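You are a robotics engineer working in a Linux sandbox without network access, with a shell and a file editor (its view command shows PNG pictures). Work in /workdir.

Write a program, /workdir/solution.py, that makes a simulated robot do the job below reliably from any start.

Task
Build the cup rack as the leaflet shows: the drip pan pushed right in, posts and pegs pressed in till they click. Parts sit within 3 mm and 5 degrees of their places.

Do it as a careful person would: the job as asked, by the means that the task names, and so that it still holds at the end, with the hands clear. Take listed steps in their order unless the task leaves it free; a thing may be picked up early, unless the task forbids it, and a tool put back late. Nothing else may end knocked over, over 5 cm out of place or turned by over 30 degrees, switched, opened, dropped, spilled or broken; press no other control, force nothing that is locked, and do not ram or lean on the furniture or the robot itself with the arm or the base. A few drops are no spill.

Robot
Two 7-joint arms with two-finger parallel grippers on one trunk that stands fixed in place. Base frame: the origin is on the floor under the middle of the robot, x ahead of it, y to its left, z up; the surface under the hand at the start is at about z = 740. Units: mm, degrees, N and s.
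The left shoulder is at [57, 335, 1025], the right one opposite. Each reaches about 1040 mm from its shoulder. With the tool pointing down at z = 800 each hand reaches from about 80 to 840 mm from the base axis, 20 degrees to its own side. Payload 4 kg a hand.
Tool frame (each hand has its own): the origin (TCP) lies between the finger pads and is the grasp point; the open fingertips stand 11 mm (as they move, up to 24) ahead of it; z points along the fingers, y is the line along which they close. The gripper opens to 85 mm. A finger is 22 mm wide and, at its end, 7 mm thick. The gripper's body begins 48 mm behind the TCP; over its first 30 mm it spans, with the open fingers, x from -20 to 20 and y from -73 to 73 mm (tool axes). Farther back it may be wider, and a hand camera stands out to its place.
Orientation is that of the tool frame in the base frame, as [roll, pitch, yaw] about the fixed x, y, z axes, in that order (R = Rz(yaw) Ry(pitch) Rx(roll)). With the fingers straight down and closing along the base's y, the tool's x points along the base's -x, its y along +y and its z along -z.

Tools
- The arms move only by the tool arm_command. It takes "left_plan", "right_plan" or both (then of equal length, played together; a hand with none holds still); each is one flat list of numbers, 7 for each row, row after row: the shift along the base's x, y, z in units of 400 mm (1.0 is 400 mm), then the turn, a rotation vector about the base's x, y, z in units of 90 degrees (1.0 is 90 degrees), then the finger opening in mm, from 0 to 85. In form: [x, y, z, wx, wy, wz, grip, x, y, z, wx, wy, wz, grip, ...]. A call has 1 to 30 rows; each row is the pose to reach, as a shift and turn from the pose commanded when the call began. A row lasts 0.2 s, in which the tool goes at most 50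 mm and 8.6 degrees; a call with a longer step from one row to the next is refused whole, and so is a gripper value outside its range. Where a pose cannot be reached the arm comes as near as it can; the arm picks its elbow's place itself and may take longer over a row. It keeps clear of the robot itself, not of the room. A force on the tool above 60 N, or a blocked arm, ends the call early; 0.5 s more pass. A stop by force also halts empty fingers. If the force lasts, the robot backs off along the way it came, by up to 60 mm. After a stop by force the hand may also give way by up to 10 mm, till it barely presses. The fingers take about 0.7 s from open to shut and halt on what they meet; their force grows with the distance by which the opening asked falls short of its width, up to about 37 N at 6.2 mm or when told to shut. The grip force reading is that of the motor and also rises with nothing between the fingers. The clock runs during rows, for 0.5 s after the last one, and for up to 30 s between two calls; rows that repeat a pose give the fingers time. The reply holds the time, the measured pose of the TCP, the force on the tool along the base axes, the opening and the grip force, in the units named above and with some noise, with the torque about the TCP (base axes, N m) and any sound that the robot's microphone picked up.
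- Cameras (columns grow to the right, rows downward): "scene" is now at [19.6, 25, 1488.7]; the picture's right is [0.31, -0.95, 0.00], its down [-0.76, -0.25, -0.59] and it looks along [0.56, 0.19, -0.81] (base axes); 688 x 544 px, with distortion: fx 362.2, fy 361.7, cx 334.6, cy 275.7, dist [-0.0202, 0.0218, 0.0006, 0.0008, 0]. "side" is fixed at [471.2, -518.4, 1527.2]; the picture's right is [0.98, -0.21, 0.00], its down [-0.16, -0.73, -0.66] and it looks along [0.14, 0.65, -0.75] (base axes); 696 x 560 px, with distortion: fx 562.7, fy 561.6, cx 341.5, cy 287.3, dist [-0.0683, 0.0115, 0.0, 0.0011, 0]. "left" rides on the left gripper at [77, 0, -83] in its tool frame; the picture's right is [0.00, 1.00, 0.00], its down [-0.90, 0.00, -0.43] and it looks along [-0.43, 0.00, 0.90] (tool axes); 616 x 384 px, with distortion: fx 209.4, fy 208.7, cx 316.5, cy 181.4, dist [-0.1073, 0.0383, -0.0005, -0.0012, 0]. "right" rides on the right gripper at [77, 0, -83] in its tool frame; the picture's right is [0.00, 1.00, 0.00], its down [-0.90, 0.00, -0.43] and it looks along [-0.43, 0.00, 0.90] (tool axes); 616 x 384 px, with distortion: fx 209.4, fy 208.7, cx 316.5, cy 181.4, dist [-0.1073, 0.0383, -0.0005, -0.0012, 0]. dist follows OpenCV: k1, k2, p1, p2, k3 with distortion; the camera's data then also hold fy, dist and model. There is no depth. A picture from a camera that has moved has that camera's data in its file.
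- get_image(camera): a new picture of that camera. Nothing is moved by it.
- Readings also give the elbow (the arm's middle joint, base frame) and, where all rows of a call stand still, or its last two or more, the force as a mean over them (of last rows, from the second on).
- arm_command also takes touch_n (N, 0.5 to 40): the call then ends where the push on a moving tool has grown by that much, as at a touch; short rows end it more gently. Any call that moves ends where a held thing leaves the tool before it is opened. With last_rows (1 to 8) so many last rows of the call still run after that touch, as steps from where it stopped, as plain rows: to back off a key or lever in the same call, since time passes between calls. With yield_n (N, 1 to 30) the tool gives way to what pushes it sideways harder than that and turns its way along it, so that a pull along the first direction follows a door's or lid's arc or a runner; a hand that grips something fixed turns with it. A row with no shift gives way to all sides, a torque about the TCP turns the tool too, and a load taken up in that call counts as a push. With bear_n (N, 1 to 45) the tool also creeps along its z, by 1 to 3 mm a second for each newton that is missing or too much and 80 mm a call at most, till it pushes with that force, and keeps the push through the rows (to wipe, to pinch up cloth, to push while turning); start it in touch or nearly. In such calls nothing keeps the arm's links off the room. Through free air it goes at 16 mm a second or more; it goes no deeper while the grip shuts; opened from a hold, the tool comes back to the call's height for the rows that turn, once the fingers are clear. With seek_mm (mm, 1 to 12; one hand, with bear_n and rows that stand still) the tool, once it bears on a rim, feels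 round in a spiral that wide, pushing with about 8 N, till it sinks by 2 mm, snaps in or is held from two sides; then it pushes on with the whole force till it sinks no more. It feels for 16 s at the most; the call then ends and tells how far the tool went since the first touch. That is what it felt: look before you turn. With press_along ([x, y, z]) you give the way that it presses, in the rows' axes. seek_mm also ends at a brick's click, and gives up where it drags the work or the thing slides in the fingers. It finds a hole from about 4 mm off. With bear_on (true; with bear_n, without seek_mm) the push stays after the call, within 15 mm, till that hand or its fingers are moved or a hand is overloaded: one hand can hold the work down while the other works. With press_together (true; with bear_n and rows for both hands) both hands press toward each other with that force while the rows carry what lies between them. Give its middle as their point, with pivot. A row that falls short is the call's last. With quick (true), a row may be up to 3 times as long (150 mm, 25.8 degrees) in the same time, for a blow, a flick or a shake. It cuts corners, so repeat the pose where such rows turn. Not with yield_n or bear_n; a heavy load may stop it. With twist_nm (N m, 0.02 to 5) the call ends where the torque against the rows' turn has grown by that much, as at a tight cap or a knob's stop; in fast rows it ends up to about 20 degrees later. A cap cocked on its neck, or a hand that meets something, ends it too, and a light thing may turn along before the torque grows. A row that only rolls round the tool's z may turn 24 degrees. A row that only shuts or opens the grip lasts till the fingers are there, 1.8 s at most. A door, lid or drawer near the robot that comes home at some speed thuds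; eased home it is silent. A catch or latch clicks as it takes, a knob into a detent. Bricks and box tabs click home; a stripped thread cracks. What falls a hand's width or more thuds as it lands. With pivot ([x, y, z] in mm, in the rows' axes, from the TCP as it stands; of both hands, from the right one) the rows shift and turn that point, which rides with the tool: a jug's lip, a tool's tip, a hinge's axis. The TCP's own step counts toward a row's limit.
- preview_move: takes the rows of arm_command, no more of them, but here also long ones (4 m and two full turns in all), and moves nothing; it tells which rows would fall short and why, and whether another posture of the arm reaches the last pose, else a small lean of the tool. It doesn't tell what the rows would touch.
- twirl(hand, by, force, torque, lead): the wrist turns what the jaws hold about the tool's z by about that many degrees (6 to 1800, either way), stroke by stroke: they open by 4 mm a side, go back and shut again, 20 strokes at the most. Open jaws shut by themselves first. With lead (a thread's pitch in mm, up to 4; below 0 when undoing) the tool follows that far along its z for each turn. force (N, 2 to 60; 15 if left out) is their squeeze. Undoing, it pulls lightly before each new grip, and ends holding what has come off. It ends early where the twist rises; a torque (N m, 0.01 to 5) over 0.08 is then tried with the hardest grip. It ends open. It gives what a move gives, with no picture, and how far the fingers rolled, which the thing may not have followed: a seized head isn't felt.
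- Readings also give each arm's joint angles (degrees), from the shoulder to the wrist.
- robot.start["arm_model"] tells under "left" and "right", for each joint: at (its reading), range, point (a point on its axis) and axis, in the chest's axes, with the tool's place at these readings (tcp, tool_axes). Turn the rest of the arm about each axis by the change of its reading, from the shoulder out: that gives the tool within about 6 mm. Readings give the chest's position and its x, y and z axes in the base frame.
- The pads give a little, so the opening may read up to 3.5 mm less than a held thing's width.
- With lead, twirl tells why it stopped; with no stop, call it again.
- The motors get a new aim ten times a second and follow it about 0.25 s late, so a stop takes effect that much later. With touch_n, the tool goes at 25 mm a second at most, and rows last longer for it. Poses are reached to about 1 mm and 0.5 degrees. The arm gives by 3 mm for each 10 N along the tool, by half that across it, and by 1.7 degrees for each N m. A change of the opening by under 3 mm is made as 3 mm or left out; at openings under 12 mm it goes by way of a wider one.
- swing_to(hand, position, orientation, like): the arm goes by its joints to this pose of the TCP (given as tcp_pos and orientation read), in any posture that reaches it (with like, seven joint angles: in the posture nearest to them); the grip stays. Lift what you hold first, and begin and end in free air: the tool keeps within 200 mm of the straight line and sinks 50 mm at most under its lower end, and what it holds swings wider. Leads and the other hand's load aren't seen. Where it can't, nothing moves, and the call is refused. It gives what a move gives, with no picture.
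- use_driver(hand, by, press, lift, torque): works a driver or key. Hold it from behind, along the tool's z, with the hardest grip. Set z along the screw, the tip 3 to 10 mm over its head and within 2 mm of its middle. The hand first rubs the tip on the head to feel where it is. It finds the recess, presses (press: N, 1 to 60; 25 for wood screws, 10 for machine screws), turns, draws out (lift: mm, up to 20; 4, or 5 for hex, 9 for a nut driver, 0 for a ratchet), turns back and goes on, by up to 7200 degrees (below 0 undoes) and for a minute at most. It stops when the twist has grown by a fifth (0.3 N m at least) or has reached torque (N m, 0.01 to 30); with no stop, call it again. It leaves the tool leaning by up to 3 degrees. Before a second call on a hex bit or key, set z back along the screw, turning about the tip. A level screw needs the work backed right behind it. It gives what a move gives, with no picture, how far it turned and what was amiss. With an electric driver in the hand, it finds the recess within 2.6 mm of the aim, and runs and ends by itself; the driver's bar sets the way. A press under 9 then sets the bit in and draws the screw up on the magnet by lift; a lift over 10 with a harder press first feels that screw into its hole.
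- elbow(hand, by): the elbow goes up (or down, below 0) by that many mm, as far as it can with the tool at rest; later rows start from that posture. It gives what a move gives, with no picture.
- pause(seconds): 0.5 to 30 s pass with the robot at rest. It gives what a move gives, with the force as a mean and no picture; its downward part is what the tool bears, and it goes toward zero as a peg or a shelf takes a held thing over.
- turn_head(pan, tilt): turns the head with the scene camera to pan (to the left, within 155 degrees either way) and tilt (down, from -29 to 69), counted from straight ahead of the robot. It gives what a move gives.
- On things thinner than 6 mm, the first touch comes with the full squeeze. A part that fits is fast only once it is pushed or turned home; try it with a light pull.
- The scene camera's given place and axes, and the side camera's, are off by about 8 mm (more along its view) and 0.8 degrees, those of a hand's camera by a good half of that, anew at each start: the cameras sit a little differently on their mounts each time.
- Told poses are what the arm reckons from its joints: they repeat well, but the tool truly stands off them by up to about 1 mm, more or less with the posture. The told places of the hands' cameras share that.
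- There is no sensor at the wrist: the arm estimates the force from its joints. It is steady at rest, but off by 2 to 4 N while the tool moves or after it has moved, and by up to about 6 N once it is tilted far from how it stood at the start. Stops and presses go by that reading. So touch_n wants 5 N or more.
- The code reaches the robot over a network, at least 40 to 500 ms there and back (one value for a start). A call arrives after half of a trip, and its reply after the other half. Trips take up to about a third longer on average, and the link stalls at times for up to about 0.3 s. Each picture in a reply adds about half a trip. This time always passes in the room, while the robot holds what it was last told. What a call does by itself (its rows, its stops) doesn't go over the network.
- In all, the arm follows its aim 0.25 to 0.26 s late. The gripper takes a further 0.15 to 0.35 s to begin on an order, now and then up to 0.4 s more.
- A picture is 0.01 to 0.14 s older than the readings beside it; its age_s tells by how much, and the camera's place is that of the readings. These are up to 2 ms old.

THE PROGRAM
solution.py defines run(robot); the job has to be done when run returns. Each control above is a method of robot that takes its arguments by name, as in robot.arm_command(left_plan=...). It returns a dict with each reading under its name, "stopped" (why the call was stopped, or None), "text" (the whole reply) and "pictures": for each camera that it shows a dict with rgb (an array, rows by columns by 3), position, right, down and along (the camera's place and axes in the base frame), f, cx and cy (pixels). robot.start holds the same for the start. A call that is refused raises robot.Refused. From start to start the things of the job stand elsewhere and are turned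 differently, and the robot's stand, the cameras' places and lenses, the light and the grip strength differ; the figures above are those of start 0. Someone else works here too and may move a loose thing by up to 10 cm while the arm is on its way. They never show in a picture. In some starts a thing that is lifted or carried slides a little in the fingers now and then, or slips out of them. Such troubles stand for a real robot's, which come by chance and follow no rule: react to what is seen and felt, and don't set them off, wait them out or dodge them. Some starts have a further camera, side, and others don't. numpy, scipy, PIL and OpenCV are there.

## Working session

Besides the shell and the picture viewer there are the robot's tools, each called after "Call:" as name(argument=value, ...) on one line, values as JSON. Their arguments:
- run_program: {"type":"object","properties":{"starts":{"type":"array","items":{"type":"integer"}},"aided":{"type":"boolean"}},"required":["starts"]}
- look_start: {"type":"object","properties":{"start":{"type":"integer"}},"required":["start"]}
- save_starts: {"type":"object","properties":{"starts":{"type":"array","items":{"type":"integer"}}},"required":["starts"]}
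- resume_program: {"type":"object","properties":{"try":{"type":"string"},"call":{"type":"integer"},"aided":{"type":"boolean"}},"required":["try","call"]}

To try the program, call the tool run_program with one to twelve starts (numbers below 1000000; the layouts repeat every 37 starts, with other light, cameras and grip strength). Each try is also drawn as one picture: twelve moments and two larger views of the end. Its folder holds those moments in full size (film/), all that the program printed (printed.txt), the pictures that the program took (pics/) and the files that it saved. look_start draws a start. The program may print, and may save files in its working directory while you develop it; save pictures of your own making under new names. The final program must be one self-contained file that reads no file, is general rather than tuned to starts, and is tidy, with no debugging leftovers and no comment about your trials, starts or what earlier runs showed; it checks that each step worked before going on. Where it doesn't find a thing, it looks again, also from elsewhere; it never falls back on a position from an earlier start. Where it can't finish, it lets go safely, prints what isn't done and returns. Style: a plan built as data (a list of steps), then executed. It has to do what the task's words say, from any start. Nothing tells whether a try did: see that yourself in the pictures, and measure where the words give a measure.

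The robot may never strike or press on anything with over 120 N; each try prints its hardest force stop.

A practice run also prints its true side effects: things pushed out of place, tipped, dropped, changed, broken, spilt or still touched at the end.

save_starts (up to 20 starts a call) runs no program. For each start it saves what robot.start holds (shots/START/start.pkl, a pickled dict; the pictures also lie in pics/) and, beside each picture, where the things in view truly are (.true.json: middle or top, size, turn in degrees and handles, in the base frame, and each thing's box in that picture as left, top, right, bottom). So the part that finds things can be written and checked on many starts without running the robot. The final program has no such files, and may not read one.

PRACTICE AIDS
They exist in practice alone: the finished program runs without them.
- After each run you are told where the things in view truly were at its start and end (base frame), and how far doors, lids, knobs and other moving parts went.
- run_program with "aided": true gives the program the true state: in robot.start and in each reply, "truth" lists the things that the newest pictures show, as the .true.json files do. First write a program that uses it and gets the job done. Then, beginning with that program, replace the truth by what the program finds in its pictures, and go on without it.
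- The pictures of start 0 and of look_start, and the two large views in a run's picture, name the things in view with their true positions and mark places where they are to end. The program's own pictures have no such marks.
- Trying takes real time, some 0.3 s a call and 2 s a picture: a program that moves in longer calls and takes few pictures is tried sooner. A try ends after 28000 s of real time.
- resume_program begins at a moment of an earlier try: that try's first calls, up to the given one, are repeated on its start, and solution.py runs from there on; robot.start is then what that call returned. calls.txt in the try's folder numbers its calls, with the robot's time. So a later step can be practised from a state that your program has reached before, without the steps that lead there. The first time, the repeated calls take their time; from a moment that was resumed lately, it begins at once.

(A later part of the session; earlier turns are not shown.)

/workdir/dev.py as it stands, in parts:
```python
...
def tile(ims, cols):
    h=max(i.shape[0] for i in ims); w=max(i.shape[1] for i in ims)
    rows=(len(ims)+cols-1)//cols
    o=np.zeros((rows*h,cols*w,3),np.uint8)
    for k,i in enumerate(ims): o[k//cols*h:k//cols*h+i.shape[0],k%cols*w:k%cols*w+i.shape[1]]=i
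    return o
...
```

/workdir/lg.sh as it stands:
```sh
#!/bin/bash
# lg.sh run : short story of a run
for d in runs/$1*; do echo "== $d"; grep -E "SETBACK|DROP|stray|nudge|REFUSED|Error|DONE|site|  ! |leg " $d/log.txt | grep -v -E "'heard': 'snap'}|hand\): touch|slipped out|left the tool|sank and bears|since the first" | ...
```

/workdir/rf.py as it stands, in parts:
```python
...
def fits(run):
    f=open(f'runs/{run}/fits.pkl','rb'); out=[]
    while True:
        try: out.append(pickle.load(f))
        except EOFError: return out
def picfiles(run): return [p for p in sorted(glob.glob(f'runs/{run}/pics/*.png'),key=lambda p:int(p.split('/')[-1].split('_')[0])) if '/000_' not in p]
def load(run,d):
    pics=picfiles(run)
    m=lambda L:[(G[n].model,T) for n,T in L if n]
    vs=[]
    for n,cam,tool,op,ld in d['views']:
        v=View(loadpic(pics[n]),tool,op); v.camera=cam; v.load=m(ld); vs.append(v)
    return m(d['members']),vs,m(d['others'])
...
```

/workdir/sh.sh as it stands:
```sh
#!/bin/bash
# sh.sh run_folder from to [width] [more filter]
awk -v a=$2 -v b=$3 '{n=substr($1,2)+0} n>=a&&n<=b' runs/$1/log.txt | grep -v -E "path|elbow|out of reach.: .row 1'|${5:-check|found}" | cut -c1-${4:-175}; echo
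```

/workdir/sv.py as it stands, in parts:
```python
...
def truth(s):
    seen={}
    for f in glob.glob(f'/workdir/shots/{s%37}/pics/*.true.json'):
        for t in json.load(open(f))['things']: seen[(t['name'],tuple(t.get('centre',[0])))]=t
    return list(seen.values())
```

```bash
cd /workdir; ./lg.sh 023_start12 130; grep -h " rss" runs/023*/log.txt | cut -c1-80
```

```text
== runs/023_start12

  #21 site 26 [420 220] -30 | base ..
  #56 DROP drip pan [348 39 761] [349 39 740] | .drip .sauc .chop .divi .post .post .post .post .uppe ..peg ..peg ..peg .carr .
  #382 X carrying bar is not in the fingers as it should be | 
  #384 DROP carrying bar [323 282 951] [752 73 740] | 
  #423 stray carrying bar 0 0 [415 230 883] [0 -0 0] | 
  #423 X no carrying bar is to be seen | 
  #459 stray carrying bar 0 0 [345 277 860] [-0 1 -0] | .
  #459 X no way carrying bar | 
  #496 stray carrying bar 0 0 [344 277 860] [-0 1 -0] | 
  #496 X no carrying bar is to be seen | 
  #534 stray carrying bar 0 0 [401 234 874] [-0 -0 0] | .
  #534 X no way saucer comb | 
  #568 stray carrying bar 0 0 [344 277 860] [-0 1 -0] | .
  #568 X no way saucer comb | 
  #604 stray carrying bar 0 0 [344 278 860] [-0 1 -0] | .
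  #604 X no way saucer comb | 
  #640 stray carrying bar 0 0 [490 195 934] [0 0 -0] | .
  #640 X no way saucer comb | 
  #675 stray carrying bar 0 0 [345 277 860] [-0 1 -0] | .
  #675 X no way saucer comb | 
  #709 stray carrying bar 0 0 [345 277 860] [-0 1 -0] | .
  #709 X no way saucer comb | 
  #745 stray carrying bar 0 0 [345 277 860] [-0 1 -0] | .
  #745 X no way saucer comb | 
  #784 stray carrying bar 0 0 [406 216 874] [0 -0 0] | .
  #784 X no way saucer comb | 
#455 1030s end 1198.93 rss 368 cpu 159.59
#413 850s end 1081.28 rss 367 cpu 174.94
#786 2204s end 2326.40 rss 1122 cpu 566.06
#431 963s end 1154.16 rss 367 cpu 193.05
#593 1328s end 1521.01 rss 1019 cpu 272.69
#426 890s end 1073.88 rss 368 cpu 151.09
#410 899s end 1079.81 rss 368 cpu 154.01
#459 956s end 1186.68 rss 367 cpu 191.06
#406 954s end 1097.04 rss 367 cpu 160.64
#415 860s end 1089.83 rss 368 cpu 172.70
```

```bash
cd /workdir; ./sh.sh 023_start12 365 424 200; ls runs/023_start12 | head -30; sed -n 375,390p runs/023_start12/calls.txt | cut -c1-200
```

```text
#365 896s lower [-0.2 -0.2 0.2] [-1.6 0.3 1.4]
#366 896s hold carrying bar 0.68 0 0.68 [-0.0 -0.0 -0.0] [0.0 0.0 -0.0] 12.00
#366 896s       true-est [0.1 0.5 1.1] tilt 1/0.6 yaw 0.4
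#366 896s locate upper tier 0.73 [0.1 0.1 -0.0 0.0 0.0 -0.0]
#366 896s   measure upper tier 0.72 0 [0.1 -0.1 0.0 -0.1 0.1 0.0]
#368 901s lower [0.9 0.6 0.4] [-0.6 0.3 1.6]
#368 901s enter -0.43 [0.0 0.0 0.0] [-0.6 0.3 1.6] False
#369 903s press [-5.0 2.4 20.7] False
#372 907s locate upper tier 0.72 [-0.1 -0.0 -0.0 -0.0 0.0 -0.0]
#372 907s   measure upper tier 0.68 0 [0.1 -0.0 0.0 0.0 0.0 -0.0]
#372 907s   measure carrying bar 0.75 0 [0.2 -0.1 -0.2 0.1 0.0 0.3]
#372 907s seated carrying bar 0.75 [0.2 -0.1 -0.2] 0.32
#372 907s    DONE carrying bar true-est [-0.3 -0.0 0.1] tilt 0/0.2 yaw -0.0 | host true-est [0.1 0.4 -0.1] tilt 0/0.1 yaw 0.3
#372 907s leg carrying bar 12.60 left [-0.0 -4.5 43.6] 16.00 1
#373 914s travel left [753.7 95.1 841.3] (0.63 0.26) [12.7 72.5 5.1 19.7 -20.8 86.1 -96.3]
#374 914s locate carrying bar 0.75 [0.4 -0.3 -0.0 -0.0 -0.0 -0.1]
#376 918s lower [-0.5 0.1 0.3] [-0.3 1.4 1.7]
#377 920s grip 12.00 [-0.8 0.9 1.8] 42.10
#379 921s hold carrying bar 0.66 0 0.66 [-0.0 0.3 0.0] [0.0 -0.0 0.1] 12.00
#379 921s       true-est [-0.5 0.2 0.4] tilt 0/0.2 yaw -0.1
#379 921s vantage 520.54 648.05
#381 931s travel left [331.8 282.3 995.4] (1.99 0.52) [-12.0 5.4 -7.6 113.0 -13.1 70.7 -50.5]
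#382 931s hold carrying bar 0.25 0 0.25 [-0.0 0.1 0.0] [-0.0 0.0 0.0] 8.90
#382 931s       true-est [-237.5 95.2 144.4] tilt 0/0.2 yaw -26.1
#382 931s SETBACK the carrying bar is not in the fingers as it should be
#383 931s hold carrying bar 0.27 0 0.27 [0.1 0.1 0.0] [-0.0 -0.0 0.0] 8.90
#383 931s       true-est [-237.5 95.2 144.4] tilt 0/0.2 yaw -26.1
#384 936s   ! stopped in row 1 (left hand): the held thing left the tool; the commanded pose is now the measured one 
#384 936s travel left [412.2 -15.6 800.3] (370.10 0.69) [-12.8 4.3 -7.2 114.5 -13.4 70.4 -49.3]
#384 936s DROP carrying bar [323.8 282.2 951.1] [752.7 73.8 740.0]
#408 976s   measure upper tier 0.64 0 [0.4 0.6 0.4 0.2 -0.2 0.1]
#408 976s inspect upper tier 0.64 0.78 0.29 True
#408 976s   measure saucer comb 0.78 0 [-0.2 0.3 -0.4 -0.2 -0.3 0.5]
#408 976s inspect saucer comb 0.78 0.54 0.59 True
#408 976s   measure chopstick holder 0.78 0 [-0.2 -0.2 0.3 0.0 1.9 -0.0]
#408 976s inspect chopstick holder 0.78 0.40 1.89 True
#408 976s   measure carrying bar 0.74 0 [0.3 -0.1 -0.2 -0.1 -0.5 0.1]
#408 976s inspect carrying bar 0.74 0.35 0.49 True
#408 976s   measure drip pan 0.73 0 [-0.3 0.0 0.1 -0.3 -0.1 0.2]
#408 976s inspect drip pan 0.73 0.34 0.37 True
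#408 976s look round [323.6 282.2] ['carrying bar']
#410 993s travel right [440.0 -620.0 1040.0] (0.33 0.32) [-43.3 24.0 -9.2 77.4 4.0 78.6 124.1]
#413 1007s travel left [283.7 280.2 1034.0] (0.61 0.18) [3.2 -9.5 -7.3 117.1 -1.3 72.3 167.1]
#415 1012s travel left [276.9 108.4 928.7] (0.66 0.46) [56.4 19.3 -4.2 111.1 17.0 65.6 35.0]
#417 1016s travel left [474.5 184.1 999.2] (1.04 0.32) [28.8 20.3 13.9 90.8 -5.5 69.6 19.3]
#419 1021s travel left [463.6 395.4 931.5] (0.22 0.42) [4.3 35.2 31.8 87.4 -22.0 82.7 -6.4]
#422 1026s travel left [259.2 450.3 942.6] (0.53 0.27) [10.5 -4.2 40.3 131.1 3.2 52.1 -82.9]
#423 1026s   measure upper tier 0.65 0 [0.5 0.4 0.3 0.0 -0.1 0.1]
#423 1026s inspect upper tier 0.65 0.73 0.16 True
#423 1026s   measure saucer comb 0.77 0 [0.4 0.5 0.1 0.2 -0.2 0.4]
#423 1026s inspect saucer comb 0.77 0.67 0.46 True
#423 1026s   measure chopstick holder 0.78 0 [0.3 -0.1 0.6 0.1 1.9 -0.1]
#423 1026s inspect chopstick holder 0.78 0.69 1.91 True
#423 1026s   measure carrying bar 0.68 0 [0.4 -0.3 -0.1 -0.2 -0.2 0.1]
#423 1026s inspect carrying bar 0.68 0.52 0.27 True
#423 1026s   measure drip pan 0.76 0 [-0.2 -0.1 0.5 -0.8 0.0 0.0]
#423 1026s inspect drip pan 0.76 0.52 0.77 True
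#423 1026s stray carrying bar 0.30 0.25 [415.4 230.0 883.4] [0.6 -0.1 0.8]
#423 1026s SETBACK no carrying bar is to be seen

bench21.pkl
bench408.pkl
bench423.pkl
bench447.pkl
bench459.pkl
bench482.pkl
bench496.pkl
bench519.pkl
bench534.pkl
bench556.pkl
bench568.pkl
bench591.pkl
bench604.pkl
bench626.pkl
bench640.pkl
bench662.pkl
bench675.pkl
bench699.pkl
bench709.pkl
bench733.pkl
bench745.pkl
bench769.pkl
bench784.pkl
bench80.pkl
calls.txt
film
film.png
fits.pkl
log.txt
pics
375 915.6 s arm_command
376 918.3 s arm_command
377 920.0 s arm_command
378 921.4 s arm_command
379 921.9 s get_image
380 929.8 s arm_command
381 930.9 s arm_command
382 931.3 s get_image
383 933.0 s get_image
384 936.2 s arm_command
385 937.7 s arm_command
386 939.5 s arm_command
387 945.9 s arm_command
388 949.2 s arm_command
389 949.6 s get_image
390 950.3 s get_image
```

```bash
cd /workdir; cat src/e_parts.py src/f_strays.py
```

```text
# ----------------------------------------------------------------------------
# The parts of the kit, each in its own frame: upright, its foot at z = 0
# ----------------------------------------------------------------------------

TABLE = 740.0
CORNERS = [(108, 58), (-108, 58), (108, -58), (-108, -58)]
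SOCKETS = [60, 0, -60]


def both(low, high):
    """A range and its mirror image."""
    return (low, high), (-high, -low)


def base_pieces():
    return ([rod(11.9, (0, 56), x, y, bore=7.6) for x, y in CORNERS]
            + [box(x, (-58, 58), (0, 52)) for x in both(96.1, 98.9)]
            + [box((-98.9, 98.9), (55.2, 58), (0, 52)), box((-98.9, 98.9), (-58, -55.2), (24, 52)),
               box((-96.1, 96.1), (-55.2, 55.2), (24, 27.5)), box((-96, 96), (-70, 58), (0, 3.5))])


def pan_pieces():
    return ([box(x, (-49.3, 69.2), (0, 13.5)) for x in both(84.3, 86.8)]
            + [box((-86.8, 86.8), y, (0, 13.5)) for y in ((-49.3, -47.2), (66.7, 69.2))]
            + [box((-86.8, 86.8), (-49.3, 69.2), (0, 2)), box((-19.8, 19.8), (-69, -65), (0, 30)),
               box((-19.8, 19.8), (-65, -49.3), (0, 3.7))])


def comb_pieces():
    fin = [(-44, 1), (44, 1), (33.7, 39), (27, 46), (-27, 46), (-33.7, 39)]
    return ([box((-94.8, 94.8), y, (0, 2.6)) for y in both(44.4, 53.7)]
            + [prism(fin, 0, 34 * k - 1.9, 34 * k + 1.9) for k in range(-2, 3)])


def holder_pieces():
    return ([box(x, (-43, 43), (0, 80)) for x in ((-19.5, -16.9), (23.9, 26.5))]
            + [box((-19.5, 26.5), y, (0, 80)) for y in both(40.5, 43)]
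            + [box(x, y, (2, 78)) for x in ((-16.9, -13), (20, 23.9)) for y in both(2.2, 5.2)]
            + [box((-19.5, 26.5), (-43, 43), (0, 3)), box((-27, -19.5), (-38, 38), (48, 50.4)),
               box((-27, -25), (-38, 38), (30, 50.4))])


def divider_pieces():
    return [box((-19.4, 19.4), (-1.5, 1.5), (0, 90))]


def post_pieces():
    return [rod(5.3, (0, 1.5)), rod(6.8, (1.5, 20)), rod(9.5, (20, 105)), rod(6.1, (105, 142.5)),
            rod(4.6, (142.5, 144))]


def tier_pieces():
    return ([rod(11.8, (0, 24), x, y, bore=6.7) for x, y in CORNERS]
            + [box(x, (-57.9, 57.9), (0, 24)) for x in both(96, 98.8)]
            + [box((-98.8, 98.8), y, (0, 24)) for y in both(55.1, 57.9)]
            + [box((-96, 96), (-55.1, 55.1), (0, 3.3))] + [rod(9.8, (3.3, 20), x, 0, bore=5.4) for x in SOCKETS])


def peg_pieces():
    return [rod(3.6, (0, 2)), rod(5, (2, 14.5)), rod(9, (14.5, 17)), domed_rod(6.5, (17, 64))]


def bar_pieces():
    return [rod(11.5, (0, 23), 0, y) for y in (58, -58)] + [box((-5.8, 5.8), (-63, 63), (23, 33.5))]


POST_HOLES = [(x, 22) for x in (-90, -30, 30, 90)]
PEG_HOLES = [(x, -24) for x in SOCKETS]


def post_block_pieces():
    return [box((-108, 108), (-42, 42), (0, 24))] + [rod(5.3, (23.9, 24.1), x, y) for x, y in PEG_HOLES]


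def divider_block_pieces():
    return [box((-30, 30), y, (0, 24)) for y in both(2, 20)]


class Grip:
    """A way to hold a part: the tool's pose in the part's frame.

    The pads close along `closing` (degrees round z) on `point`, where the part is `width` thick,
    and reach `sink` below it. The tool leans by `lean` about the closing line. For more reach it
    may come tipped by `tip` across that line; the part then squares itself with the pads.
    A hold that is not `firm` lets the part swivel when it is pushed. For a flat part the hand
    aims deeper by `dig`, so that the fingertips brush the table.
    """

    def __init__(self, point, closing, width, sink, lean=0, tip=0, cost=0.0, room=16, firm=True, dig=0):
        a = np.radians(lean)
        behind_tip = (sink - 11 * abs(np.sin(a))) / np.cos(a)
        self.pose, square = (at(*point, closing - 90) @ pose(turn=(angle, 0, 0)) @ pose(turn=(0, lean, 0)) @ DOWN
                             @ at(z=behind_tip - tip_reach(width)) for angle in (tip, 0))
        self.hold = inv(square)
        self.width, self.opening = width, min(FULL_OPENING, width + room)
        self.cost, self.firm, self.dig = cost, firm, dig


def grips(point, closing, width, sink, leans=(0, 16, -16, 32, -32), **options):
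    """The same hold with the hand either way round, at several leans."""
    return [Grip(point, closing + half, width, sink, lean, **options) for half in (0, 180) for lean in leans]


def lying_grips(rest, holds):
    """Holds that are described for a part as it lies on the table."""
    for grip in holds:
        grip.pose, grip.hold, grip.firm = inv(rest) @ grip.pose, grip.hold @ rest, False
    return holds


def slants(point, width, sink, leans=(-45, -22, 0, 32, 45, 58), **options):
    """Holds across a part that lies with its head toward -x, from which it can be stood up."""
    return [Grip(point, closing, width, sink, side * lean, **options)
            for closing, side in ((270, 1), (90, -1)) for lean in leans]


class Kind:
    """What is known of a part beforehand.

    rests: how it may lie on the table. twins: turns that leave it the same.
    mixups: other poses that look much the same in a picture.
    """

    def __init__(self, name, pieces, colour=None, grips=(), rests=(np.eye(4),), twins=(0,), mixups=(), marks=None,
                 relay_rests=None):
        self.name, self.model, self.colour = name, Model(pieces), colour
        self.relay_rests = rests[:1] if relay_rests is None else relay_rests
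        self.rests, self.twins, self.mixups = rests, [at(yaw=a) for a in twins], mixups
        self.marks, self.all_grips = Model(marks) if marks else self.model, grips

    def upright(self, T):
        """Of the poses that look the same as T, the one that the grips are made for."""
        if len(self.twins) > 2:
            return T @ at(yaw=np.degrees(np.arctan2(T[2, 1], T[2, 0])))
        if self is DIVIDER:
            T = T @ pose((0, 0, 90), (180, 0, 0)) if T[2, 2] < 0 else T
            return T @ at(yaw=180) if T[2, 1] > 0 else T
        return T

    def grips(self):
        return [g for g in self.all_grips if hand_model(g.opening).clearance(apply(inv(g.pose), self.model.skin)) > 1.5]

    def templates(self):
        return [Template(self.marks, rest, self.colour, 360 if len(self.twins) != 2 else 180) for rest in self.rests]


def half_turn(x=0, y=0):
    return at(x, y, 0, 180) @ at(-x, -y)


GREY, GREEN, WOOD, GREY_SPOT = range(4)
PEG_LYING = pose((0, 0, 8.2), (0, -93, 0)) @ at(z=-32)
POST_LYING = pose((0, 0, 9.5), (0, -90, 0)) @ at(z=-72)
DIVIDER_FLAT = pose((0, 0, 1.5), (0, -90, 0)) @ at(z=-45, yaw=90)
BAR_LYING = pose((0, 0, 11.5), (0, -90, 0)) @ at(z=-17)
ALL_ROUND = range(0, 360, 30)

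BASE = Kind("base", base_pieces(), GREY, mixups=[half_turn()],
            grips=[g for y in (56.6, -56.6) for g in grips((0, y, 40), 90, 2.7, 11, (0, 16, -16))])
PAN = Kind("drip pan", pan_pieces(), GREY, mixups=[half_turn(0, 9.8)],
           grips=grips((0, -67, 23), 90, 4, 7, room=12) + grips((0, -67, 21), 0, 39, 12, cost=3)
           + [g for x in (85.3, -85.3) for g in grips((x, 5, 9), 0, 2.1, 5, cost=5)]
           + [g for x, y in ((0, 68), (48, -48.3), (-48, -48.3)) for g in grips((x, y, 9), 90, 2.1, 5, cost=5)])
COMB = Kind("saucer comb", comb_pieces(), GREEN, twins=(0, 180), mixups=[at(34), at(-34)],
            grips=[g for k in range(-2, 3) for g in grips((34 * k, 0, 32), 0, 3.8, 14, cost=3 * abs(k))]
            + grips((0, 0, 36), 90, 72, 9, cost=10, firm=False))
HOLDER = Kind("chopstick holder", holder_pieces(), GREY,
              mixups=[half_turn(3.5), pose((7, 0, 80), (0, 180, 0)), pose((0, 0, 80), (180, 0, 0))],
              grips=grips((3.5, 0, 68), 0, 46, 12)
              + [g for y in (41.8, -41.8) for g in grips((3.5, y, 70), 90, 2.5, 10, (0, 16, -16, 28, -28, 38, -38), cost=2)]
              + [g for y in (41.8, -41.8) for x in (10, -3)
                 for g in grips((x, y, 75), 90, 2.5, 11, (46, -46, 56, -56), cost=2, firm=False)]
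              + [g for y in (28, -28) for g in grips((3.5, y, 69), 0, 46, 14, (45, -45, 58, -58), cost=2, firm=False)]
              + [g for yaw, top in ((0, 23), (90, 43), (180, 23), (270, 43)) for g in lying_grips(
                  pose(turn=(0, -90, 0)) @ at(yaw=yaw) @ at(-3.5, 0, -40), grips((0, 0, top - 5), 0, 80, 7, (0, 20, -20), cost=10))])
DIVIDER = Kind("divider", divider_pieces(), GREEN, twins=(0, 180), rests=[at(z=4), DIVIDER_FLAT],
               relay_rests=[DIVIDER_FLAT],
               grips=grips((0, 0, 82), 90, 3, 8, room=14)
               + [g for x in (11, -11) for g in grips((x, 0, 83), 90, 3, 12, (48, -48, 62, -62), cost=3)]
               + [g for yaw in (0, 180) for g in lying_grips(pose(turn=(0, -90, 0)) @ at(z=-45, yaw=yaw),
                                                             grips((0, 0, 12), 90, 3, 8, (0, 25, -25), cost=5))]
               + lying_grips(DIVIDER_FLAT, slants((-30, 0, 2), 38.8, 1.2, dig=3)))
POST = Kind("post", post_pieces(), GREY_SPOT, twins=ALL_ROUND, rests=[POST_LYING], mixups=[pose((0, 0, 125), (180, 0, 0))],
            grips=[g for a in (0, 45, 90, 135) for g in grips((0, 0, 124), a, 12, 17, (0, 16, -16))]
            + lying_grips(POST_LYING, slants((-5, 0, 9.5), 19, 7.5) + slants((30, 0, 9.5), 19, 7.5, (-22, 0), cost=5)
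                          + slants((-50, 0, 9.5), 12.2, 7, (0, 32), cost=10)))
TIER = Kind("upper tier", tier_pieces(), GREY, twins=(0, 180),
            grips=[g for a in (0, 90) for g in grips((0, 0, 13), a, 20, 8, (0, 16, -16, 30, -30))]
            + [g for point, closing in (((0, 56.5, 17), 90), ((0, -56.5, 17), 90), ((97.4, 0, 17), 0), ((-97.4, 0, 17), 0))
               for g in grips(point, closing, 2.8, 10, (0, 30, -30), cost=10, firm=False)])
PEG = Kind("peg", peg_pieces(), GREEN, twins=ALL_ROUND, mixups=[pose((0, 0, 64), (180, 0, 0))],
           rests=[PEG_LYING, at(z=9.5), at()], relay_rests=[at(), PEG_LYING],
           grips=[g for a in (0, 45, 90, 135) for g in grips((0, 0, 48), a, 13, 14, (0, 12, -12))]
           + lying_grips(PEG_LYING, slants((-12, 0, 7.5), 13, 6, room=12)
                         + [g for x in (-25, 2) for g in grips((x, 0, 7.5), 90, 13, 6, (0,), cost=5, room=9)]
                         + [g for y in (7, -7) for g in grips((0, y, 8), 0, 64, 6, (0,), cost=10, room=12)]))
BAR = Kind("carrying bar", bar_pieces(), GREY, twins=(0, 180), relay_rests=[at(), at(z=8)],
           grips=grips((0, 0, 28), 0, 11.6, 11)
           + [g for tip in (14, -14) for g in grips((0, 0, 28), 0, 11.6, 11, (0,), tip=tip, cost=15)]
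           + [g for twin in (at(), at(yaw=180)) for y in (58, -58) for g in lying_grips(
               BAR_LYING @ twin, slants((11.5, y, 11.5), 23, 8, (26,)) + slants((10, y, 11.5), 23, 8, (0,)))])
POST_BLOCK = Kind("post block", post_block_pieces(), GREY_SPOT, mixups=[half_turn(0, 22), at(60), at(-60)],
                  marks=[rod(r, (z - 3, z + 1), x, y) for x, y in POST_HOLES for r, z in ((8, 108), (5, 146))])
DIVIDER_BLOCK = Kind("divider block", divider_block_pieces())

HOLDER_SEAT = at(119.5, 0, 5)
PAN_SEAT, PAN_WAY = at(0, -14.6, 4), (0, -130, 0)

# ----------------------------------------------------------------------------
# Finding a part that has fallen and may lie in any way, on anything
# ----------------------------------------------------------------------------

VOXEL = 3.0
PAIRS = np.triu_indices(3)


def products(directions):
    """Six numbers for each direction; the dot product of two such is their squared cosine."""
    return directions[..., PAIRS[0]] * directions[..., PAIRS[1]] * np.where(PAIRS[0] == PAIRS[1], 1, 2 ** 0.5)


def unexplained(view, things, top, colour):
    """What a picture shows that the known things don't account for.

    For each pixel: how much speaks for a further part of this colour, the way its edge runs, and a
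    count of one. Also how far each pixel sees.
    """
    u, v = np.meshgrid(*[np.arange(0.5, n, 2) for n in view.size])
    flat = cv2.undistortPoints(np.c_[u.ravel(), v.ravel()][:, None], view.lens, view.dist)[:, 0]
    ends = apply(view.camera, 800 * unit(np.c_[flat, np.ones(len(flat))]))
    shares = np.clip((view.eye[2] - TABLE) / np.maximum(view.eye[2] - ends[:, 2], 1e-3), 0, 1)
    expected = ~top[cell_of(view.eye + shares[:, None] * (ends - view.eye))]
    hand = fingers_model(view.opening).hides(apply(inv(view.tool), view.eye), apply(inv(view.tool), ends), 2.0)
    new_edge = np.ones(view.size[::-1], np.float32)
    for thing in things:
        model, T = thing.kind.model, thing.pose
        met = model.hits(apply(inv(T), view.eye), apply(inv(T), ends))
        expected = np.where(met < shares, thing.kind.colour is not None and (thing.kind.colour == GREEN) == (colour == GREEN), expected)
        shares = np.minimum(shares, met)
        points, tangents = view.edge_points(model, T, solids(t for t in things if t is not thing))
        dashes = view.project(apply(T, points[:, None] + [[-2], [2]] * tangents[:, None]))
        cv2.polylines(new_edge, list(dashes.round().astype(np.int32)), False, 0, 3)

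    def full(values):
        return cv2.resize(values.reshape(*u.shape, -1).astype(np.float32), tuple(view.size))

    own = colours(view)[..., GREEN if colour == GREEN else GREY]
    speaks = own * (1 - cv2.dilate(full(expected), np.ones((5, 5)))) - (1 - own) * (0.08 if colour == GREY_SPOT else 1)
    tone = np.log(view.tone + 25)
    slopes = np.stack([cv2.Sobel(tone, -1, *d) / 8 for d in ((1, 0), (0, 1))], axis=-1)
    slope = np.take_along_axis(slopes, (slopes ** 2).sum(axis=3).argmax(axis=2)[..., None, None], 2)[:, :, 0]
    strength = (slope ** 2).sum(axis=2) / ((slope ** 2).sum(axis=2) + EDGE_CONTRAST ** 2) * new_edge
    across = unit(np.dstack([slope, -(slope * full(flat)).sum(axis=2)])) @ view.camera[:3, :3].T
    along = np.cross(across, unit(full(ends) - view.eye))
    edges = cv2.GaussianBlur((strength[..., None] * (products(along) - products(across))).astype(np.float32), (0, 0), 1.3)
    return np.dstack([speaks, edges, np.ones_like(own)]), full(np.where(hand, 0, 800 * shares))


def ranking(scores, places):
    """The order of many guesses: the best first, but no one place takes up all the front ranks."""
    cells = (places / 40).round() @ [1, 1e2, 1e4]
    order = np.lexsort((-scores, cells))
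    rivals = np.arange(len(order)) - np.searchsorted(cells[order], cells[order])
    return order[np.argsort(0.02 * rivals - scores[order])]


class Traces:
    """The unexplained colours and edges of several pictures, gathered in the space round a spot."""

    def __init__(self, kind, spot, views, things, top, clutter):
        reach = 100 + kind.model.radius
        self.kind, self.corner = kind, np.r_[spot[:2] - reach, TABLE - 2 * VOXEL]
        self.shape = (np.array([2 * reach, 2 * reach, 260]) / VOXEL).astype(int)
        self.voxels = (self.corner + VOXEL * np.indices(self.shape).reshape(3, -1).T).astype(np.float32)
        sums = np.zeros((len(self.voxels), 8), np.float32)
        for view in views:
            maps, sight = unexplained(view, things, top, kind.colour)
            local = apply(inv(view.camera), self.voxels)
            uv = view.pixels(local)
            shown = np.flatnonzero(view.inside(uv) & (local[:, 2] > 15))
            u, v = uv[shown].round().astype(int).T
            in_front = np.linalg.norm(local[shown], axis=1) < sight[v, u] + 3
            sums[shown[in_front]] += maps[v[in_front], u[in_front]]
        self.colour, self.edges = sums[:, 0] / (sums[:, 7] + 1.5), sums[:, 1:7] / (sums[:, 7:] + 1.5)
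        floor = TABLE - 1 + cv2.dilate(np.where(clutter > 0, clutter + 12, clutter), np.ones((3, 3)))
        barred = self.voxels[:, 2] < floor[cell_of(self.voxels)]
        barred |= np.pad(np.zeros(self.shape - 2, bool), 1, constant_values=True).ravel()
        self.colour[barred], self.edges[barred] = -1, 0
        self.support = np.zeros(GRID_SIZE)      # about how high the part could lie on other things
        for thing in things:
            if thing.kind is not POST:
                around, corners = footprint(thing.kind.model, thing.pose, 25), apply(thing.pose, thing.kind.model.corners)
                self.support[around] = np.maximum(self.support[around], corners[:, 2].max() - TABLE)
        outlines = [kind.model.outline(1000 * at(yaw=a)[:3, 0]) for a in (0, 45, 90, 135)]
        points, tangents = (np.vstack(column) for column in zip(*outlines))
        picked = CHANCE.permutation(len(points))[:110]
        self.points, self.tangents, self.core = points[picked], tangents[picked], kind.model.core[:50]

    def scores(self, turns, middles):
        """How well the part accounts for the traces, for each of many turns and places of its middle."""
        def index(points):
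            moved = (points - self.kind.model.middle) @ turns.transpose(0, 2, 1) + middles[:, None]
            cells = ((moved - self.corner) / VOXEL + 0.5).astype(int)
            return np.ravel_multi_index(np.moveaxis(cells, 2, 0), self.shape, mode="clip")

        edges = (self.edges[index(self.points)] * products(self.tangents @ turns.transpose(0, 2, 1))).sum(axis=2)
        aloft = middles[:, 2] - TABLE - self.support[cell_of(middles)] - self.kind.model.radius
        return 2.5 * edges.mean(axis=1) + self.colour[index(self.core)].mean(axis=1) - np.maximum(0, aloft) / 50

    def climb(self, turns, middles, count):
        """Lets the best of many guesses climb at random. Gives the best poses that differ."""
        model, scores = self.kind.model, self.scores(turns, middles)
        for stride, climbers in zip(np.geomspace(9, 1, 24), np.geomspace(600, 100, 24).astype(int)):
            best = ranking(scores, middles)[:climbers].repeat(16)
            strides = stride * CHANCE.uniform(0.2, 1, (len(best), 1)) * CHANCE.normal(size=(len(best), 6))
            strides[::16] = 0
            turns = Rotation.from_rotvec(strides[:, :3] * 1.5 / model.radius).as_matrix() @ turns[best]
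            middles = middles[best] + strides[:, 3:]
            scores = self.scores(turns, middles)
            best = scores.reshape(-1, 16).argmax(axis=1) + 16 * np.arange(climbers)
            turns, middles, scores = turns[best], middles[best], scores[best]
        poses = []
        for k in ranking(scores, middles):
            T = pose(middles[k] - turns[k] @ model.middle)
            T[:3, :3] = turns[k]
            if len(poses) < count and all(np.dot(gap(T @ twin, U), (1, 0.5)) > 14
                                          for twin in self.kind.twins for U in poses):
                poses.append(T)
        return poses

    def guesses(self, last, tries=30000):
        """Poses that account for the traces: the part has fallen straight from its last pose, or has tumbled."""
        model = self.kind.model
        strays = CHANCE.uniform(0, 1, (tries, 1)) * CHANCE.normal(size=(tries, 6))
        middles = apply(last, model.middle) + 30 * strays[:, 3:]
        middles[:, 2] = CHANCE.uniform(TABLE, middles[:, 2].clip(TABLE))
        poses = self.climb(Rotation.from_rotvec(0.25 * strays[:, :3]).as_matrix() @ last[:3, :3], middles, 5)
        promise = np.maximum(0, self.colour + 2 * np.linalg.norm(self.edges, axis=1)).astype(float) ** 4 + 1e-9
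        turns = Rotation.random(tries, CHANCE).as_matrix()
        offsets = turns @ CHANCE.choice(self.core - model.middle, tries)[..., None]
        return poses + self.climb(turns, CHANCE.choice(self.voxels, tries, p=promise / promise.sum()) - offsets[..., 0], 9)

    def score(self, T):
        return self.scores(T[None, :3, :3], apply(T, self.kind.model.middle)[None])[0]


def fit_stray(kind, last, spot, views, things, top, clutter):
    """The best fit for a part that lies somehow near a spot, or None."""
    others, best = solids(things), None
    traces = Traces(kind, spot, best_views(views, HOLDER.model, at(*spot, TABLE + 20), 10), things, top, clutter)
    for guess in traces.guesses(last):
        for T in [guess] + [guess @ mixup for mixup in kind.mixups]:
            seen = best_views(views, kind.model, T, 5)
            if not seen:
                continue
            fit = Fit([(kind.model, T)], seen, T @ pose(kind.model.middle), [4, 4, 4, 5, 5, 5], (5, 4, 3, 2, 2), others)
            fit.score *= colour_match(kind, fit.pose, seen, others) * ramp(traces.score(fit.pose), 0.05, 0.35)
            skin = apply(fit.pose, kind.model.skin)
            depths = np.max([TABLE - skin[:, 2]] + [model.depth(apply(inv(U), skin)) for model, U in others], axis=0)
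            if depths.max() > -4 and (depths > 2.5).mean() < 0.25 and (best is None or fit.beats(best)):
                best = fit
    note("stray", kind.name, best and best.score, best and traces.score(best.pose), best and apply(best.pose, kind.model.middle), best and best.pose[2, :3])
    return best
```

```bash
cd /workdir; cat rf.py; ls runs/023_start12/pics | sed -n '1,3p'; ls runs/023_start12/pics | grep -E "^(379|382|383|389|390|41[0-9]|42[0-3])"; cat x_dev.py
```

```text
"""rf.py RUN call[,call..] [size] : overlay of the best fit of each member kind made after those calls (red before, yellow after)"""
from dev import *
G=src('a_geom','b_hand','c_vision','d_arm','e_parts','f_search','g_bench'); globals().update(G)
def fits(run):
    f=open(f'runs/{run}/fits.pkl','rb'); out=[]
    while True:
        try: out.append(pickle.load(f))
        except EOFError: return out
def picfiles(run): return [p for p in sorted(glob.glob(f'runs/{run}/pics/*.png'),key=lambda p:int(p.split('/')[-1].split('_')[0])) if '/000_' not in p]
def load(run,d):
    pics=picfiles(run)
    m=lambda L:[(G[n].model,T) for n,T in L if n]
    vs=[]
    for n,cam,tool,op,ld in d['views']:
        v=View(loadpic(pics[n]),tool,op); v.camera=cam; v.load=m(ld); vs.append(v)
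    return m(d['members']),vs,m(d['others'])
def draw(v,members,motion,others,label,size=620):
    uv=[np.vstack([v.project(apply(M@T,v.edge_points(m,M@T,[(a,M@U) for a,U in members if U is not T]+others)[0])) for m,T in members]) for M in (np.eye(4),motion)]
    if not len(uv[1]): return overlay(v.rgb,[],size,label=label,box=[(0,0),(616,384)])
    return overlay(v.rgb,uv,size,25,label,cols=((0,0,255),(0,255,255)))
class _A: pass
def bench_at(run,call=None):
    """bench and views of the first survey update at or after this call"""
    ns=sorted(int(f.split('bench')[-1][:-4]) for f in glob.glob(f'runs/{run}/bench*.pkl')); n=ns[-1] if call is None else min(k for k in ns if k>=call)
    ths,top,clutter,vs=pickle.load(open(f'runs/{run}/bench{n}.pkl','rb')); KINDS={k.name:k for k in G.values() if isinstance(k,Kind)}
    b=Bench(); b.top,b.clutter=top,clutter; b.things=[Thing(KINDS[k],T) for k,T,h in ths]
    for t,(k,T,h) in zip(b.things,ths): t.host=b.things[h] if h is not None else None
    pics=picfiles(run); arms={}; views=[]
    for num,name,cam,tool,op,wood in vs:
        v=View(loadpic(pics[num]),tool,op); v.camera=cam; v.arm=arms.setdefault(name,_A()); v.arm.wood=wood; v.arm.name=name; v.number=num; views.append(v)
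    return b,views
def crops(views,point,r=120,size=330,things=()):
    ims=[]
    for v in views:
        loc=apply(inv(v.camera),point); uv=v.pixels(loc)
        if loc[2]<20 or not v.inside(uv,10): continue
        px=r*v.focal[0]/loc[2]; k=size/(2*px); M=np.array([[k,0,size/2-k*uv[0]],[0,k,size/2-k*uv[1]]])
        im=cv2.warpAffine(v.rgb[:,:,::-1],M,(size,size),flags=cv2.INTER_CUBIC)
        for m,T in things:
            for q in v.project(apply(T,v.edge_points(m,T)[0]))@M[:,:2].T+M[:,2]: cv2.circle(im,tuple(map(int,q)),1,(0,255,255),-1)
        cv2.putText(im,str(v.number),(3,14),0,.5,(0,255,255),1); ims.append((norm(loc),im))
    return [im for _,im in sorted(ims,key=lambda e:e[0])]
if __name__=='__main__':
    ims=[]; args=sys.argv[1:]; size=int(args.pop()) if len(args)%2 else 420
    for run,calls in zip(args[::2],args[1::2]):
        best={}
        for d in fits(run):
            key=(d['call'],d['members'][0][0])
            if d['call'] in map(int,calls.split(',')) and (key not in best or d['score']>best[key]['score']): best[key]=d
        for d in best.values():
            me,vs,ot=load(run,d); ims.append(draw(vs[-1],me,d['motion'],ot,f"#{d['call']} {d['members'][0][0]} {d['score']:.2f}",size))
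    cv2.imwrite('v/a.png',tile(ims,3 if len(ims)>4 else 2))
000_left.json
000_left.png
000_right.json
389_right.json
389_right.png
411_left.json
411_left.png
413_left.json
413_left.png
419_left.json
419_left.png
421_left.json
421_left.png

import time as _time
_T0 = _time.time()
_ROBOT = [None]
def _fmt(v):
    if isinstance(v, (float, np.floating)): return f"{v:.2f}"
    if isinstance(v, np.ndarray): return "[" + " ".join(f"{x:.1f}" for x in v.ravel()) + "]"
    if isinstance(v, tuple): return "(" + " ".join(_fmt(x) for x in v) + ")"
    return str(v)
class _Spy:
    def __init__(s, r): s._r = r; s.n = 0; s.t = 0; s.Refused = r.Refused; s.start = r.start
    def __getattr__(s, k):
        f = getattr(s._r, k)
        def g(**kw):
            try: rep = f(**kw)
            except s.Refused as e:
                s.n += 1; note("REFUSED", k, str(e)[:300]); raise
            s.n += 1; s.t = rep.get("time", s.t)
            if "truth" in rep and k == "get_image":
                s.truth = rep["truth"]
                with open("truth.pkl", "ab") as fh: _pickle.dump((s.n, s.truth), fh)
            odd = {q: v for q, v in rep.items() if q not in s._r.start and q not in ("pictures", "text", "stopped", "taken", "truth") and not any(w in q for w in ("mean force", "joints allow", "stopped in", "stops so far"))}
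            if k == "elbow": odd = None
            if rep.get("stopped") or odd: note("  !", str(rep.get("stopped")).replace("the force on the tool changed by as much as was asked; the commanded pose now lies on the row's line, as far along as the tool got", "touch")[:300], str(odd)[:500] if odd else "")
            return rep
        return g
def note(*a):
    r = _ROBOT[0]
    with open("log.txt", "a") as f: print(f"#{r.n} {r.t:.0f}s", *[_fmt(v) for v in a], file=f)
_run = run
def run(robot):
    _ROBOT[0] = robot = _Spy(robot)
    try: _run(robot)
    except Exception:
        import traceback; note(traceback.format_exc()); print(traceback.format_exc()[-600:])
    import resource; note("end", _time.time() - _T0, "rss", resource.getrusage(0).ru_maxrss // 1000, "cpu", _time.process_time())


import pickle as _pickle
_PICS = [0]
_look = Arm.look
def _look2(self):
    v = _look(self); v.number = _PICS[0]; _PICS[0] += 1
    return v
Arm.look = _look2
_NAMES = {id(k.model): n for n, k in list(globals().items()) if isinstance(k, Kind)}
_fit = Fit.__init__
_FITS = [0]
def _fit2(self, members, views, frame, spread, reaches=(5, 3, 2, 2), others=(), **kw):
    _fit(self, members, views, frame, spread, reaches, others, **kw)
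    if len(views) <= 2 and views and views[-1].number == _PICS[0] - 1 and _PICS[0] > 14:
        nm = lambda L: [(_NAMES.get(id(m)), T) for m, T in L]
        with open("fits.pkl", "ab") as f:
            _pickle.dump(dict(call=_ROBOT[0].n, members=nm(members), others=nm(others), frame=frame, spread=spread, reaches=reaches, motion=self.motion, score=self.score,
                              views=[(v.number, v.camera, v.tool, v.opening, nm(getattr(v, "load", []))) for v in views]), f)
Fit.__init__ = _fit2

_TRUE = {"cup rack base": BASE, "drip pan": PAN, "saucer comb": COMB, "chopstick holder": HOLDER, "divider": DIVIDER, "rack post": POST,
         "upper tier": TIER, "cup peg": PEG, "carrying bar": BAR}
def _truths(kind):
    tr = getattr(_ROBOT[0], "truth", None) or []
    tr = tr["things"] if isinstance(tr, dict) else tr
    return [t for t in tr if _TRUE.get(t["name"]) is kind and "centre" in t]
def _miss(thing):
    ts = _truths(thing.kind)
    if not ts: return ""
    m = thing.kind.model.middle * ([1, 0, 1] if thing.kind in (BASE, PAN) else 1)
    c = apply(thing.pose, m); t = min(ts, key=lambda t: norm(c - t["centre"]))
    return f"true-est {_fmt(np.array(t['centre']) - c)} tilt {t['tilt']}/{np.degrees(np.arccos(np.clip(thing.pose[2,2],-1,1))):.1f}" + ("" if len(thing.kind.twins) > 2 else f" yaw {wrap(2*(t['yaw']-yaw_of(thing.pose)))/2:.1f}")
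_cl = Worker.check_load
def _cl2(self, arm, view, **kw):
    try: return _cl(self, arm, view, **kw)
    finally:
        m = _miss(arm.load)
        if m: note("     ", m)
Worker.check_load = _cl2
_do = Worker.do
def _do2(self, step):
    _do(self, step)
    me = [t for t in self.bench.things if t.step is step][0]
    if _truths(me.kind): note("   DONE", me.kind.name, _miss(me), "| host", me.host and _miss(me.host))
    else: note("   DONE", me.kind.name)
Worker.do = _do2

_upd = Bench.update
def _upd2(self, views, *a):
    _upd(self, views, *a)
    with open(f"bench{_ROBOT[0].n}.pkl", "wb") as f:
        _pickle.dump(([(t.kind.name, t.pose, self.things.index(t.host) if t.host in self.things else None) for t in self.things], self.top, self.clutter,
                      [(v.number, v.arm.name, v.camera, v.tool, v.opening, v.arm.wood) for v in views]), f)
Bench.update = _upd2
```

```bash
cd /workdir; cat src/d_arm.py src/b_hand.py
```

```text
# ----------------------------------------------------------------------------
# The arms
# ----------------------------------------------------------------------------

ROW_SHIFT, ROW_TURN, CALL_ROWS = 48.0, 8.3, 30
EASY_POSTURE = np.array([0.0, 45, 0, 80, 0, 60, 0])
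EASY_LOW = np.array([-120.0, -15, -170, 14, -150, 12, -165])
EASY_HIGH = np.array([120.0, 110, 170, 135, 150, 112, 165])


def between(A, B, step=ROW_SHIFT):
    """Poses one row apart on the straight line from A (left out) to B."""
    turn, shift = turn_of(B @ inv(A)), B[:3, 3] - A[:3, 3]
    rows = int(np.ceil(max(norm(shift) / step, norm(turn) / ROW_TURN, 1e-3)))
    return [shifted(turned(A, turn * s), shift * s) for s in np.arange(1, rows + 1) / rows]


def rows_along(poses, step=ROW_SHIFT):
    """Poses one row apart along a path, its first pose left out."""
    fine = [T for A, B in zip(poses, poses[1:]) for T in between(A, B, 8)]
    rows = [poses[0]]
    for T, beyond in zip(fine, fine[1:]):
        shift, turn = gap(rows[-1], beyond)
        if shift > step or turn > ROW_TURN:
            rows.append(T)
    return rows[1:] + fine[-1:]


class Arm:
    def __init__(self, robot, name):
        self.robot, self.name = robot, name
        self.side = 1 if name == "left" else -1
        start, model = robot.start, robot.start["arm_model"][name]
        chest = pose(start["chest position"])
        chest[:3, :3] = np.transpose(start["chest axes"])
        self.zero = np.array(model["at"], float)
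        self.pivots = apply(chest, model["point"])
        self.axes = unit(np.array(model["axis"]) @ chest[:3, :3].T)
        self.zero_tool = pose(model["tcp"], Rotation.from_matrix(np.transpose(model["tool_axes"]))
                              .as_rotvec(degrees=True))
        self.zero_tool = chest @ self.zero_tool
        self.hand_length = norm(self.zero_tool[:3, 3] - self.pivots[5])
        self.length = norm(self.pivots[3] - self.pivots[1]) + norm(self.pivots[5] - self.pivots[3])
        self.grip = FULL_OPENING
        self.load, self.hold = None, None       # the thing in the fingers, and its pose in the tool frame
        self.clicked = self.slipped = False     # since they were last cleared
        self.read(start)
        self.mount = inv(self.tool) @ View(start["pictures"][name]).told
        self.mount_error = np.eye(4)

    def read(self, reply):
        self.reply = reply
        self.tool = pose(reply[self.name + "_tcp_pos"])
        self.tool[:3, :3] = Rotation.from_euler("xyz", reply[self.name + "_orientation"], degrees=True).as_matrix()
        self.joints = np.array(reply[self.name + "_joint angles"], float)
        self.force = np.array(reply[self.name + "_contact_force"], float)
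        self.opening = float(reply[self.name + "_opening"])
        self.clicked |= "snap" in str(reply.get("heard"))
        self.slipped |= "left the tool" in str(reply.get("stopped"))

    # Kinematics, for many postures at once

    def forward(self, joints):
        """Tool poses, and the pivots and axes of the joints."""
        T = np.tile(np.eye(4), (len(joints), 1, 1))
        pivots, axes = [], []
        for pivot, axis, angle in zip(self.pivots, self.axes, (joints - self.zero).T):
            pivots.append(T[:, :3, :3] @ pivot + T[:, :3, 3])
            axes.append(T[:, :3, :3] @ axis)
            T[:, :3, :3] = T[:, :3, :3] @ Rotation.from_rotvec(np.outer(angle, axis), degrees=True).as_matrix()
            T[:, :3, 3] = pivots[-1] - T[:, :3, :3] @ pivot
        return T @ self.zero_tool, np.stack(pivots, axis=1), np.stack(axes, axis=1)

    def postures(self, tools):
        """Joint angles (elbow up) for tool poses, and by how many degrees each clears its limits."""
        tools, free = np.array(tools), [0, 1, 3, 4, 5]
        joints = np.tile(EASY_POSTURE, (len(tools), 1))
        for _ in range(22):
            T, pivots, axes = self.forward(joints)
            z = T[:, None, :3, 2]
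            miss = np.c_[(tools[:, :3, 3] - T[:, :3, 3]) / 300, np.cross(T[:, :3, 2], tools[:, :3, 2])]
            rates = np.concatenate([np.cross(axes, T[:, None, :3, 3] - pivots) / 300,
                                    axes - z * (axes * z).sum(axis=2, keepdims=True)], axis=2)[:, free]
            step = np.linalg.solve(rates @ rates.transpose(0, 2, 1) + 2e-3 * np.eye(5), rates @ miss[..., None])
            step = np.degrees(step[..., 0])
            joints[:, free] += step * np.minimum(1, 20 / (np.abs(step).max(axis=1, keepdims=True) + 1e-9))
            joints[:, 3] = np.maximum(joints[:, 3], 5)
        roll = np.arctan2((np.cross(T[:, :3, 0], tools[:, :3, 0]) * axes[:, 6]).sum(axis=1),
                          (T[:, :3, 0] * tools[:, :3, 0]).sum(axis=1))
        joints[:, 6] = np.degrees(roll)
        ease = np.minimum(joints - EASY_LOW, EASY_HIGH - joints).min(axis=1)
        off_shoulder = np.linalg.norm(pivots[:, 5, :2] - self.pivots[1, :2] * [1, -1], axis=1) - 190
        off_trunk = pivots[:, 5, 0] - 130
        ease = np.minimum(ease, np.minimum(off_shoulder, off_trunk) / 3)
        return joints, np.where(np.linalg.norm(miss, axis=1) < 0.01, ease, -99)

    def sweep(self, goal, shares=np.linspace(0, 1, 40)):
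        """Poses at these shares of the way to goal, as the joints would lead, but evenly rising."""
        ends = self.postures([self.tool, goal])[0]
        ends[0, 6] = self.joints[6] + wrap(ends[0, 6] - self.joints[6])
        poses = self.forward(ends[0] + shares[:, None] * (ends[1] - ends[0]))[0]
        poses[:, 2, 3] = self.tool[2, 3] + shares * (goal - self.tool)[2, 3]
        poses[shares == 0], poses[shares == 1] = self.tool, goal
        return poses

    def level_sweep(self, goal, shares):
        """The same, but turning about the vertical and tilting no more than it has to."""
        poses = self.sweep(goal)
        yaw = sum(turn_of(B @ inv(A))[2] for A, B in zip(poses, poses[1:]))
        tilt = turn_of(at(yaw=-yaw) @ goal @ inv(self.tool))
        poses = self.sweep(goal, shares)
        poses[:, :3, :3] = [(at(yaw=s * yaw) @ pose(turn=s * tilt) @ self.tool)[:3, :3] for s in shares]
        return poses

    # Commands

    def rows(self, poses):
        return [float(v) for T in poses for v in
                (*(T[:3, 3] - self.tool[:3, 3]) / 400, *turn_of(T @ inv(self.tool)) / 90, self.grip)]

    def follow(self, poses, **options):
        return follow({self: poses}, **options)

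    def move(self, *goals, step=ROW_SHIFT, **options):
        """Straight lines through the goals. Tells whether the tool went all the way."""
        legs = zip((self.tool,) + goals, goals)
        return self.follow([T for A, B in legs for T in between(A, B, step=step)], **options)

    def swing(self, goal):
        """Goes to goal by the joints, into the easy posture."""
        try:
            self.read(self.robot.swing_to(
                hand=self.name, position=goal[:3, 3].tolist(), like=self.postures([goal])[0][0].tolist(),
                orientation=Rotation.from_matrix(goal[:3, :3]).as_euler("xyz", degrees=True).tolist()))
        except self.robot.Refused:
            return False
        return max(gap(self.tool, goal)) < 4

    def raise_elbow(self):
        if abs(self.joints[2]) > 30:
            self.read(self.robot.elbow(hand=self.name, by=150))
            note("elbow", self.joints)

        self.grip = float(opening)
        self.follow([self.tool])

    def look(self):
        view = View(self.robot.get_image(camera=self.name)["pictures"][self.name], opening=self.opening)
        view.arm, view.tool = self, view.told @ inv(self.mount)
        view.camera = view.told @ self.mount_error
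        self.last_view = view
        return view

    def preview(self, tool):
        """A stand-in for the picture that the hand would take at this pose."""
        view = copy.copy(self.last_view)
        view.tool, view.camera, view.opening = tool, tool @ self.mount @ self.mount_error, self.opening
        return view

    def carried(self, tool):
        return [(self.load.kind.model, tool @ self.hold)] if self.load else []


def follow(paths, **options):
    """Plays a list of poses for each arm. Tells whether nothing stopped them."""
    length = max(len(poses) for poses in paths.values())
    paths = {arm: poses + poses[-1:] * (length - len(poses)) for arm, poses in paths.items()}
    robot, done = next(iter(paths)).robot, 0
    while done < length:
        end = done + 1
        while end < min(length, done + CALL_ROWS) and all(gap(a.tool, p[end])[1] < 170 for a, p in paths.items()):
            end += 1
        reply = robot.arm_command(**{a.name + "_plan": a.rows(p[done:end]) for a, p in paths.items()}, **options)
        for arm in paths:
            arm.read(reply)
        if reply["stopped"] or any(max(gap(arm.tool, poses[end - 1])) > 4 for arm, poses in paths.items()):
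            return False
        done = end
    return True

# ----------------------------------------------------------------------------
# The gripper (tool frame)
# ----------------------------------------------------------------------------

FULL_OPENING = 85.0
DOWN = np.diag([-1.0, 1.0, -1.0, 1.0])      # fingers down, the camera on the robot's side


def tip_reach(opening):
    """How far the fingertips stand ahead of the TCP; they swing forward as they shut."""
    return np.sqrt(57.5 ** 2 - (opening / 2 - 5.7) ** 2) - 33.0


@functools.lru_cache(maxsize=None)
def _fingers_model(opening):
    half, tip = opening / 2, tip_reach(opening)
    pieces = [rod(38, (-140, -76)), box((-20, 20), (-32, 32), (-100, -63))]
    for s in (1, -1):
        pad = [(half, tip), (half + 7.5, tip), (half + 12, tip - 8), (half + 13, tip - 38), (half, tip - 38)]
        knuckle = [(half + 1, tip - 38), (half + 13, tip - 34), (half + 32, tip - 46), (half + 32, tip - 57),
                   (half + 1, tip - 50)]
        inner = [(half + 1, tip - 42), (half + 13, tip - 42), (20, -80), (7, -80)]
        outer = [(half + 20, tip - 50), (half + 32, tip - 50), (64 + 0.2 * half, -66 - 0.45 * half),
                 (46 + 0.2 * half, -78 - 0.35 * half)]
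        for outline, width in ((pad, 11), (knuckle, 13.5), (inner, 19.5), (outer, 13.5)):
            pieces.append(prism([(s * y, z) for y, z in outline], 0, -width, width))
    return Model(pieces)


def fingers_model(opening):
    return _fingers_model(2 * round(opening / 2))


@functools.lru_cache(maxsize=None)
def hand_model(opening):
    """The whole hand with its camera and the wrist."""
    return Model(fingers_model(opening).pieces + [
        box((-17, 17), (-20, 20), (-80, -48)), box((62, 99), (-15, 15), (-116, -83)),
        box((-55, -31), (-15, 15), (-122, -82)), box((30, 80), (-48, 48), (-175, -145)),
        box((-42, 42), (-42, 42), (-355, -140))], spacing=12)
```

```bash
cd /workdir; python3 - <<'E'
from rf import *
pics=picfiles('023_start12')
ds=[d for d in fits('023_start12') if d['call'] in (379,382,383) and d['members'][0][0]=='BAR']
seen={}
for d in ds:
    seen.setdefault(d['call'],d)
ims=[]
for c,d in seen.items():
    me,vs,ot=load('023_start12',d)
    ims.append(cv2.resize(vs[-1].rgb[:,:,::-1],None,fx=1.2,fy=1.2))
cv2.imwrite('v/a.png',tile(ims,2))
import pickle
f=open('runs/023_start12/truth.pkl','rb')
while True:
    try: n,t=pickle.load(f)
    except EOFError: break
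    if n in (379,382,383,389,390,408,423):
        t=t['things'] if isinstance(t,dict) else t
        print(n,[(x['centre'],x['tilt'],x['yaw']) for x in t if x['name']=='carrying bar'])
E
```

```text
379 [([516.0, 169.0, 922.0], 0, 150.0), ([753.0, 74.0, 778.0], 0, 176.0)]
382 [([516.0, 169.0, 922.0], 0, 150.0), ([346.0, 279.0, 860.0], 93, 64.0)]
383 [([516.0, 169.0, 922.0], 0, 150.0), ([344.0, 278.0, 860.0], 95, 68.0)]
389 [([516.0, 169.0, 922.0], 0, 150.0), ([344.0, 278.0, 860.0], 95, 68.0)]
390 [([516.0, 169.0, 922.0], 0, 150.0), ([344.0, 278.0, 860.0], 95, 68.0)]
408 [([516.0, 169.0, 922.0], 0, 150.0), ([344.0, 278.0, 860.0], 95, 68.0)]
423 [([516.0, 169.0, 922.0], 0, 150.0), ([344.0, 278.0, 860.0], 95, 68.0)]
```

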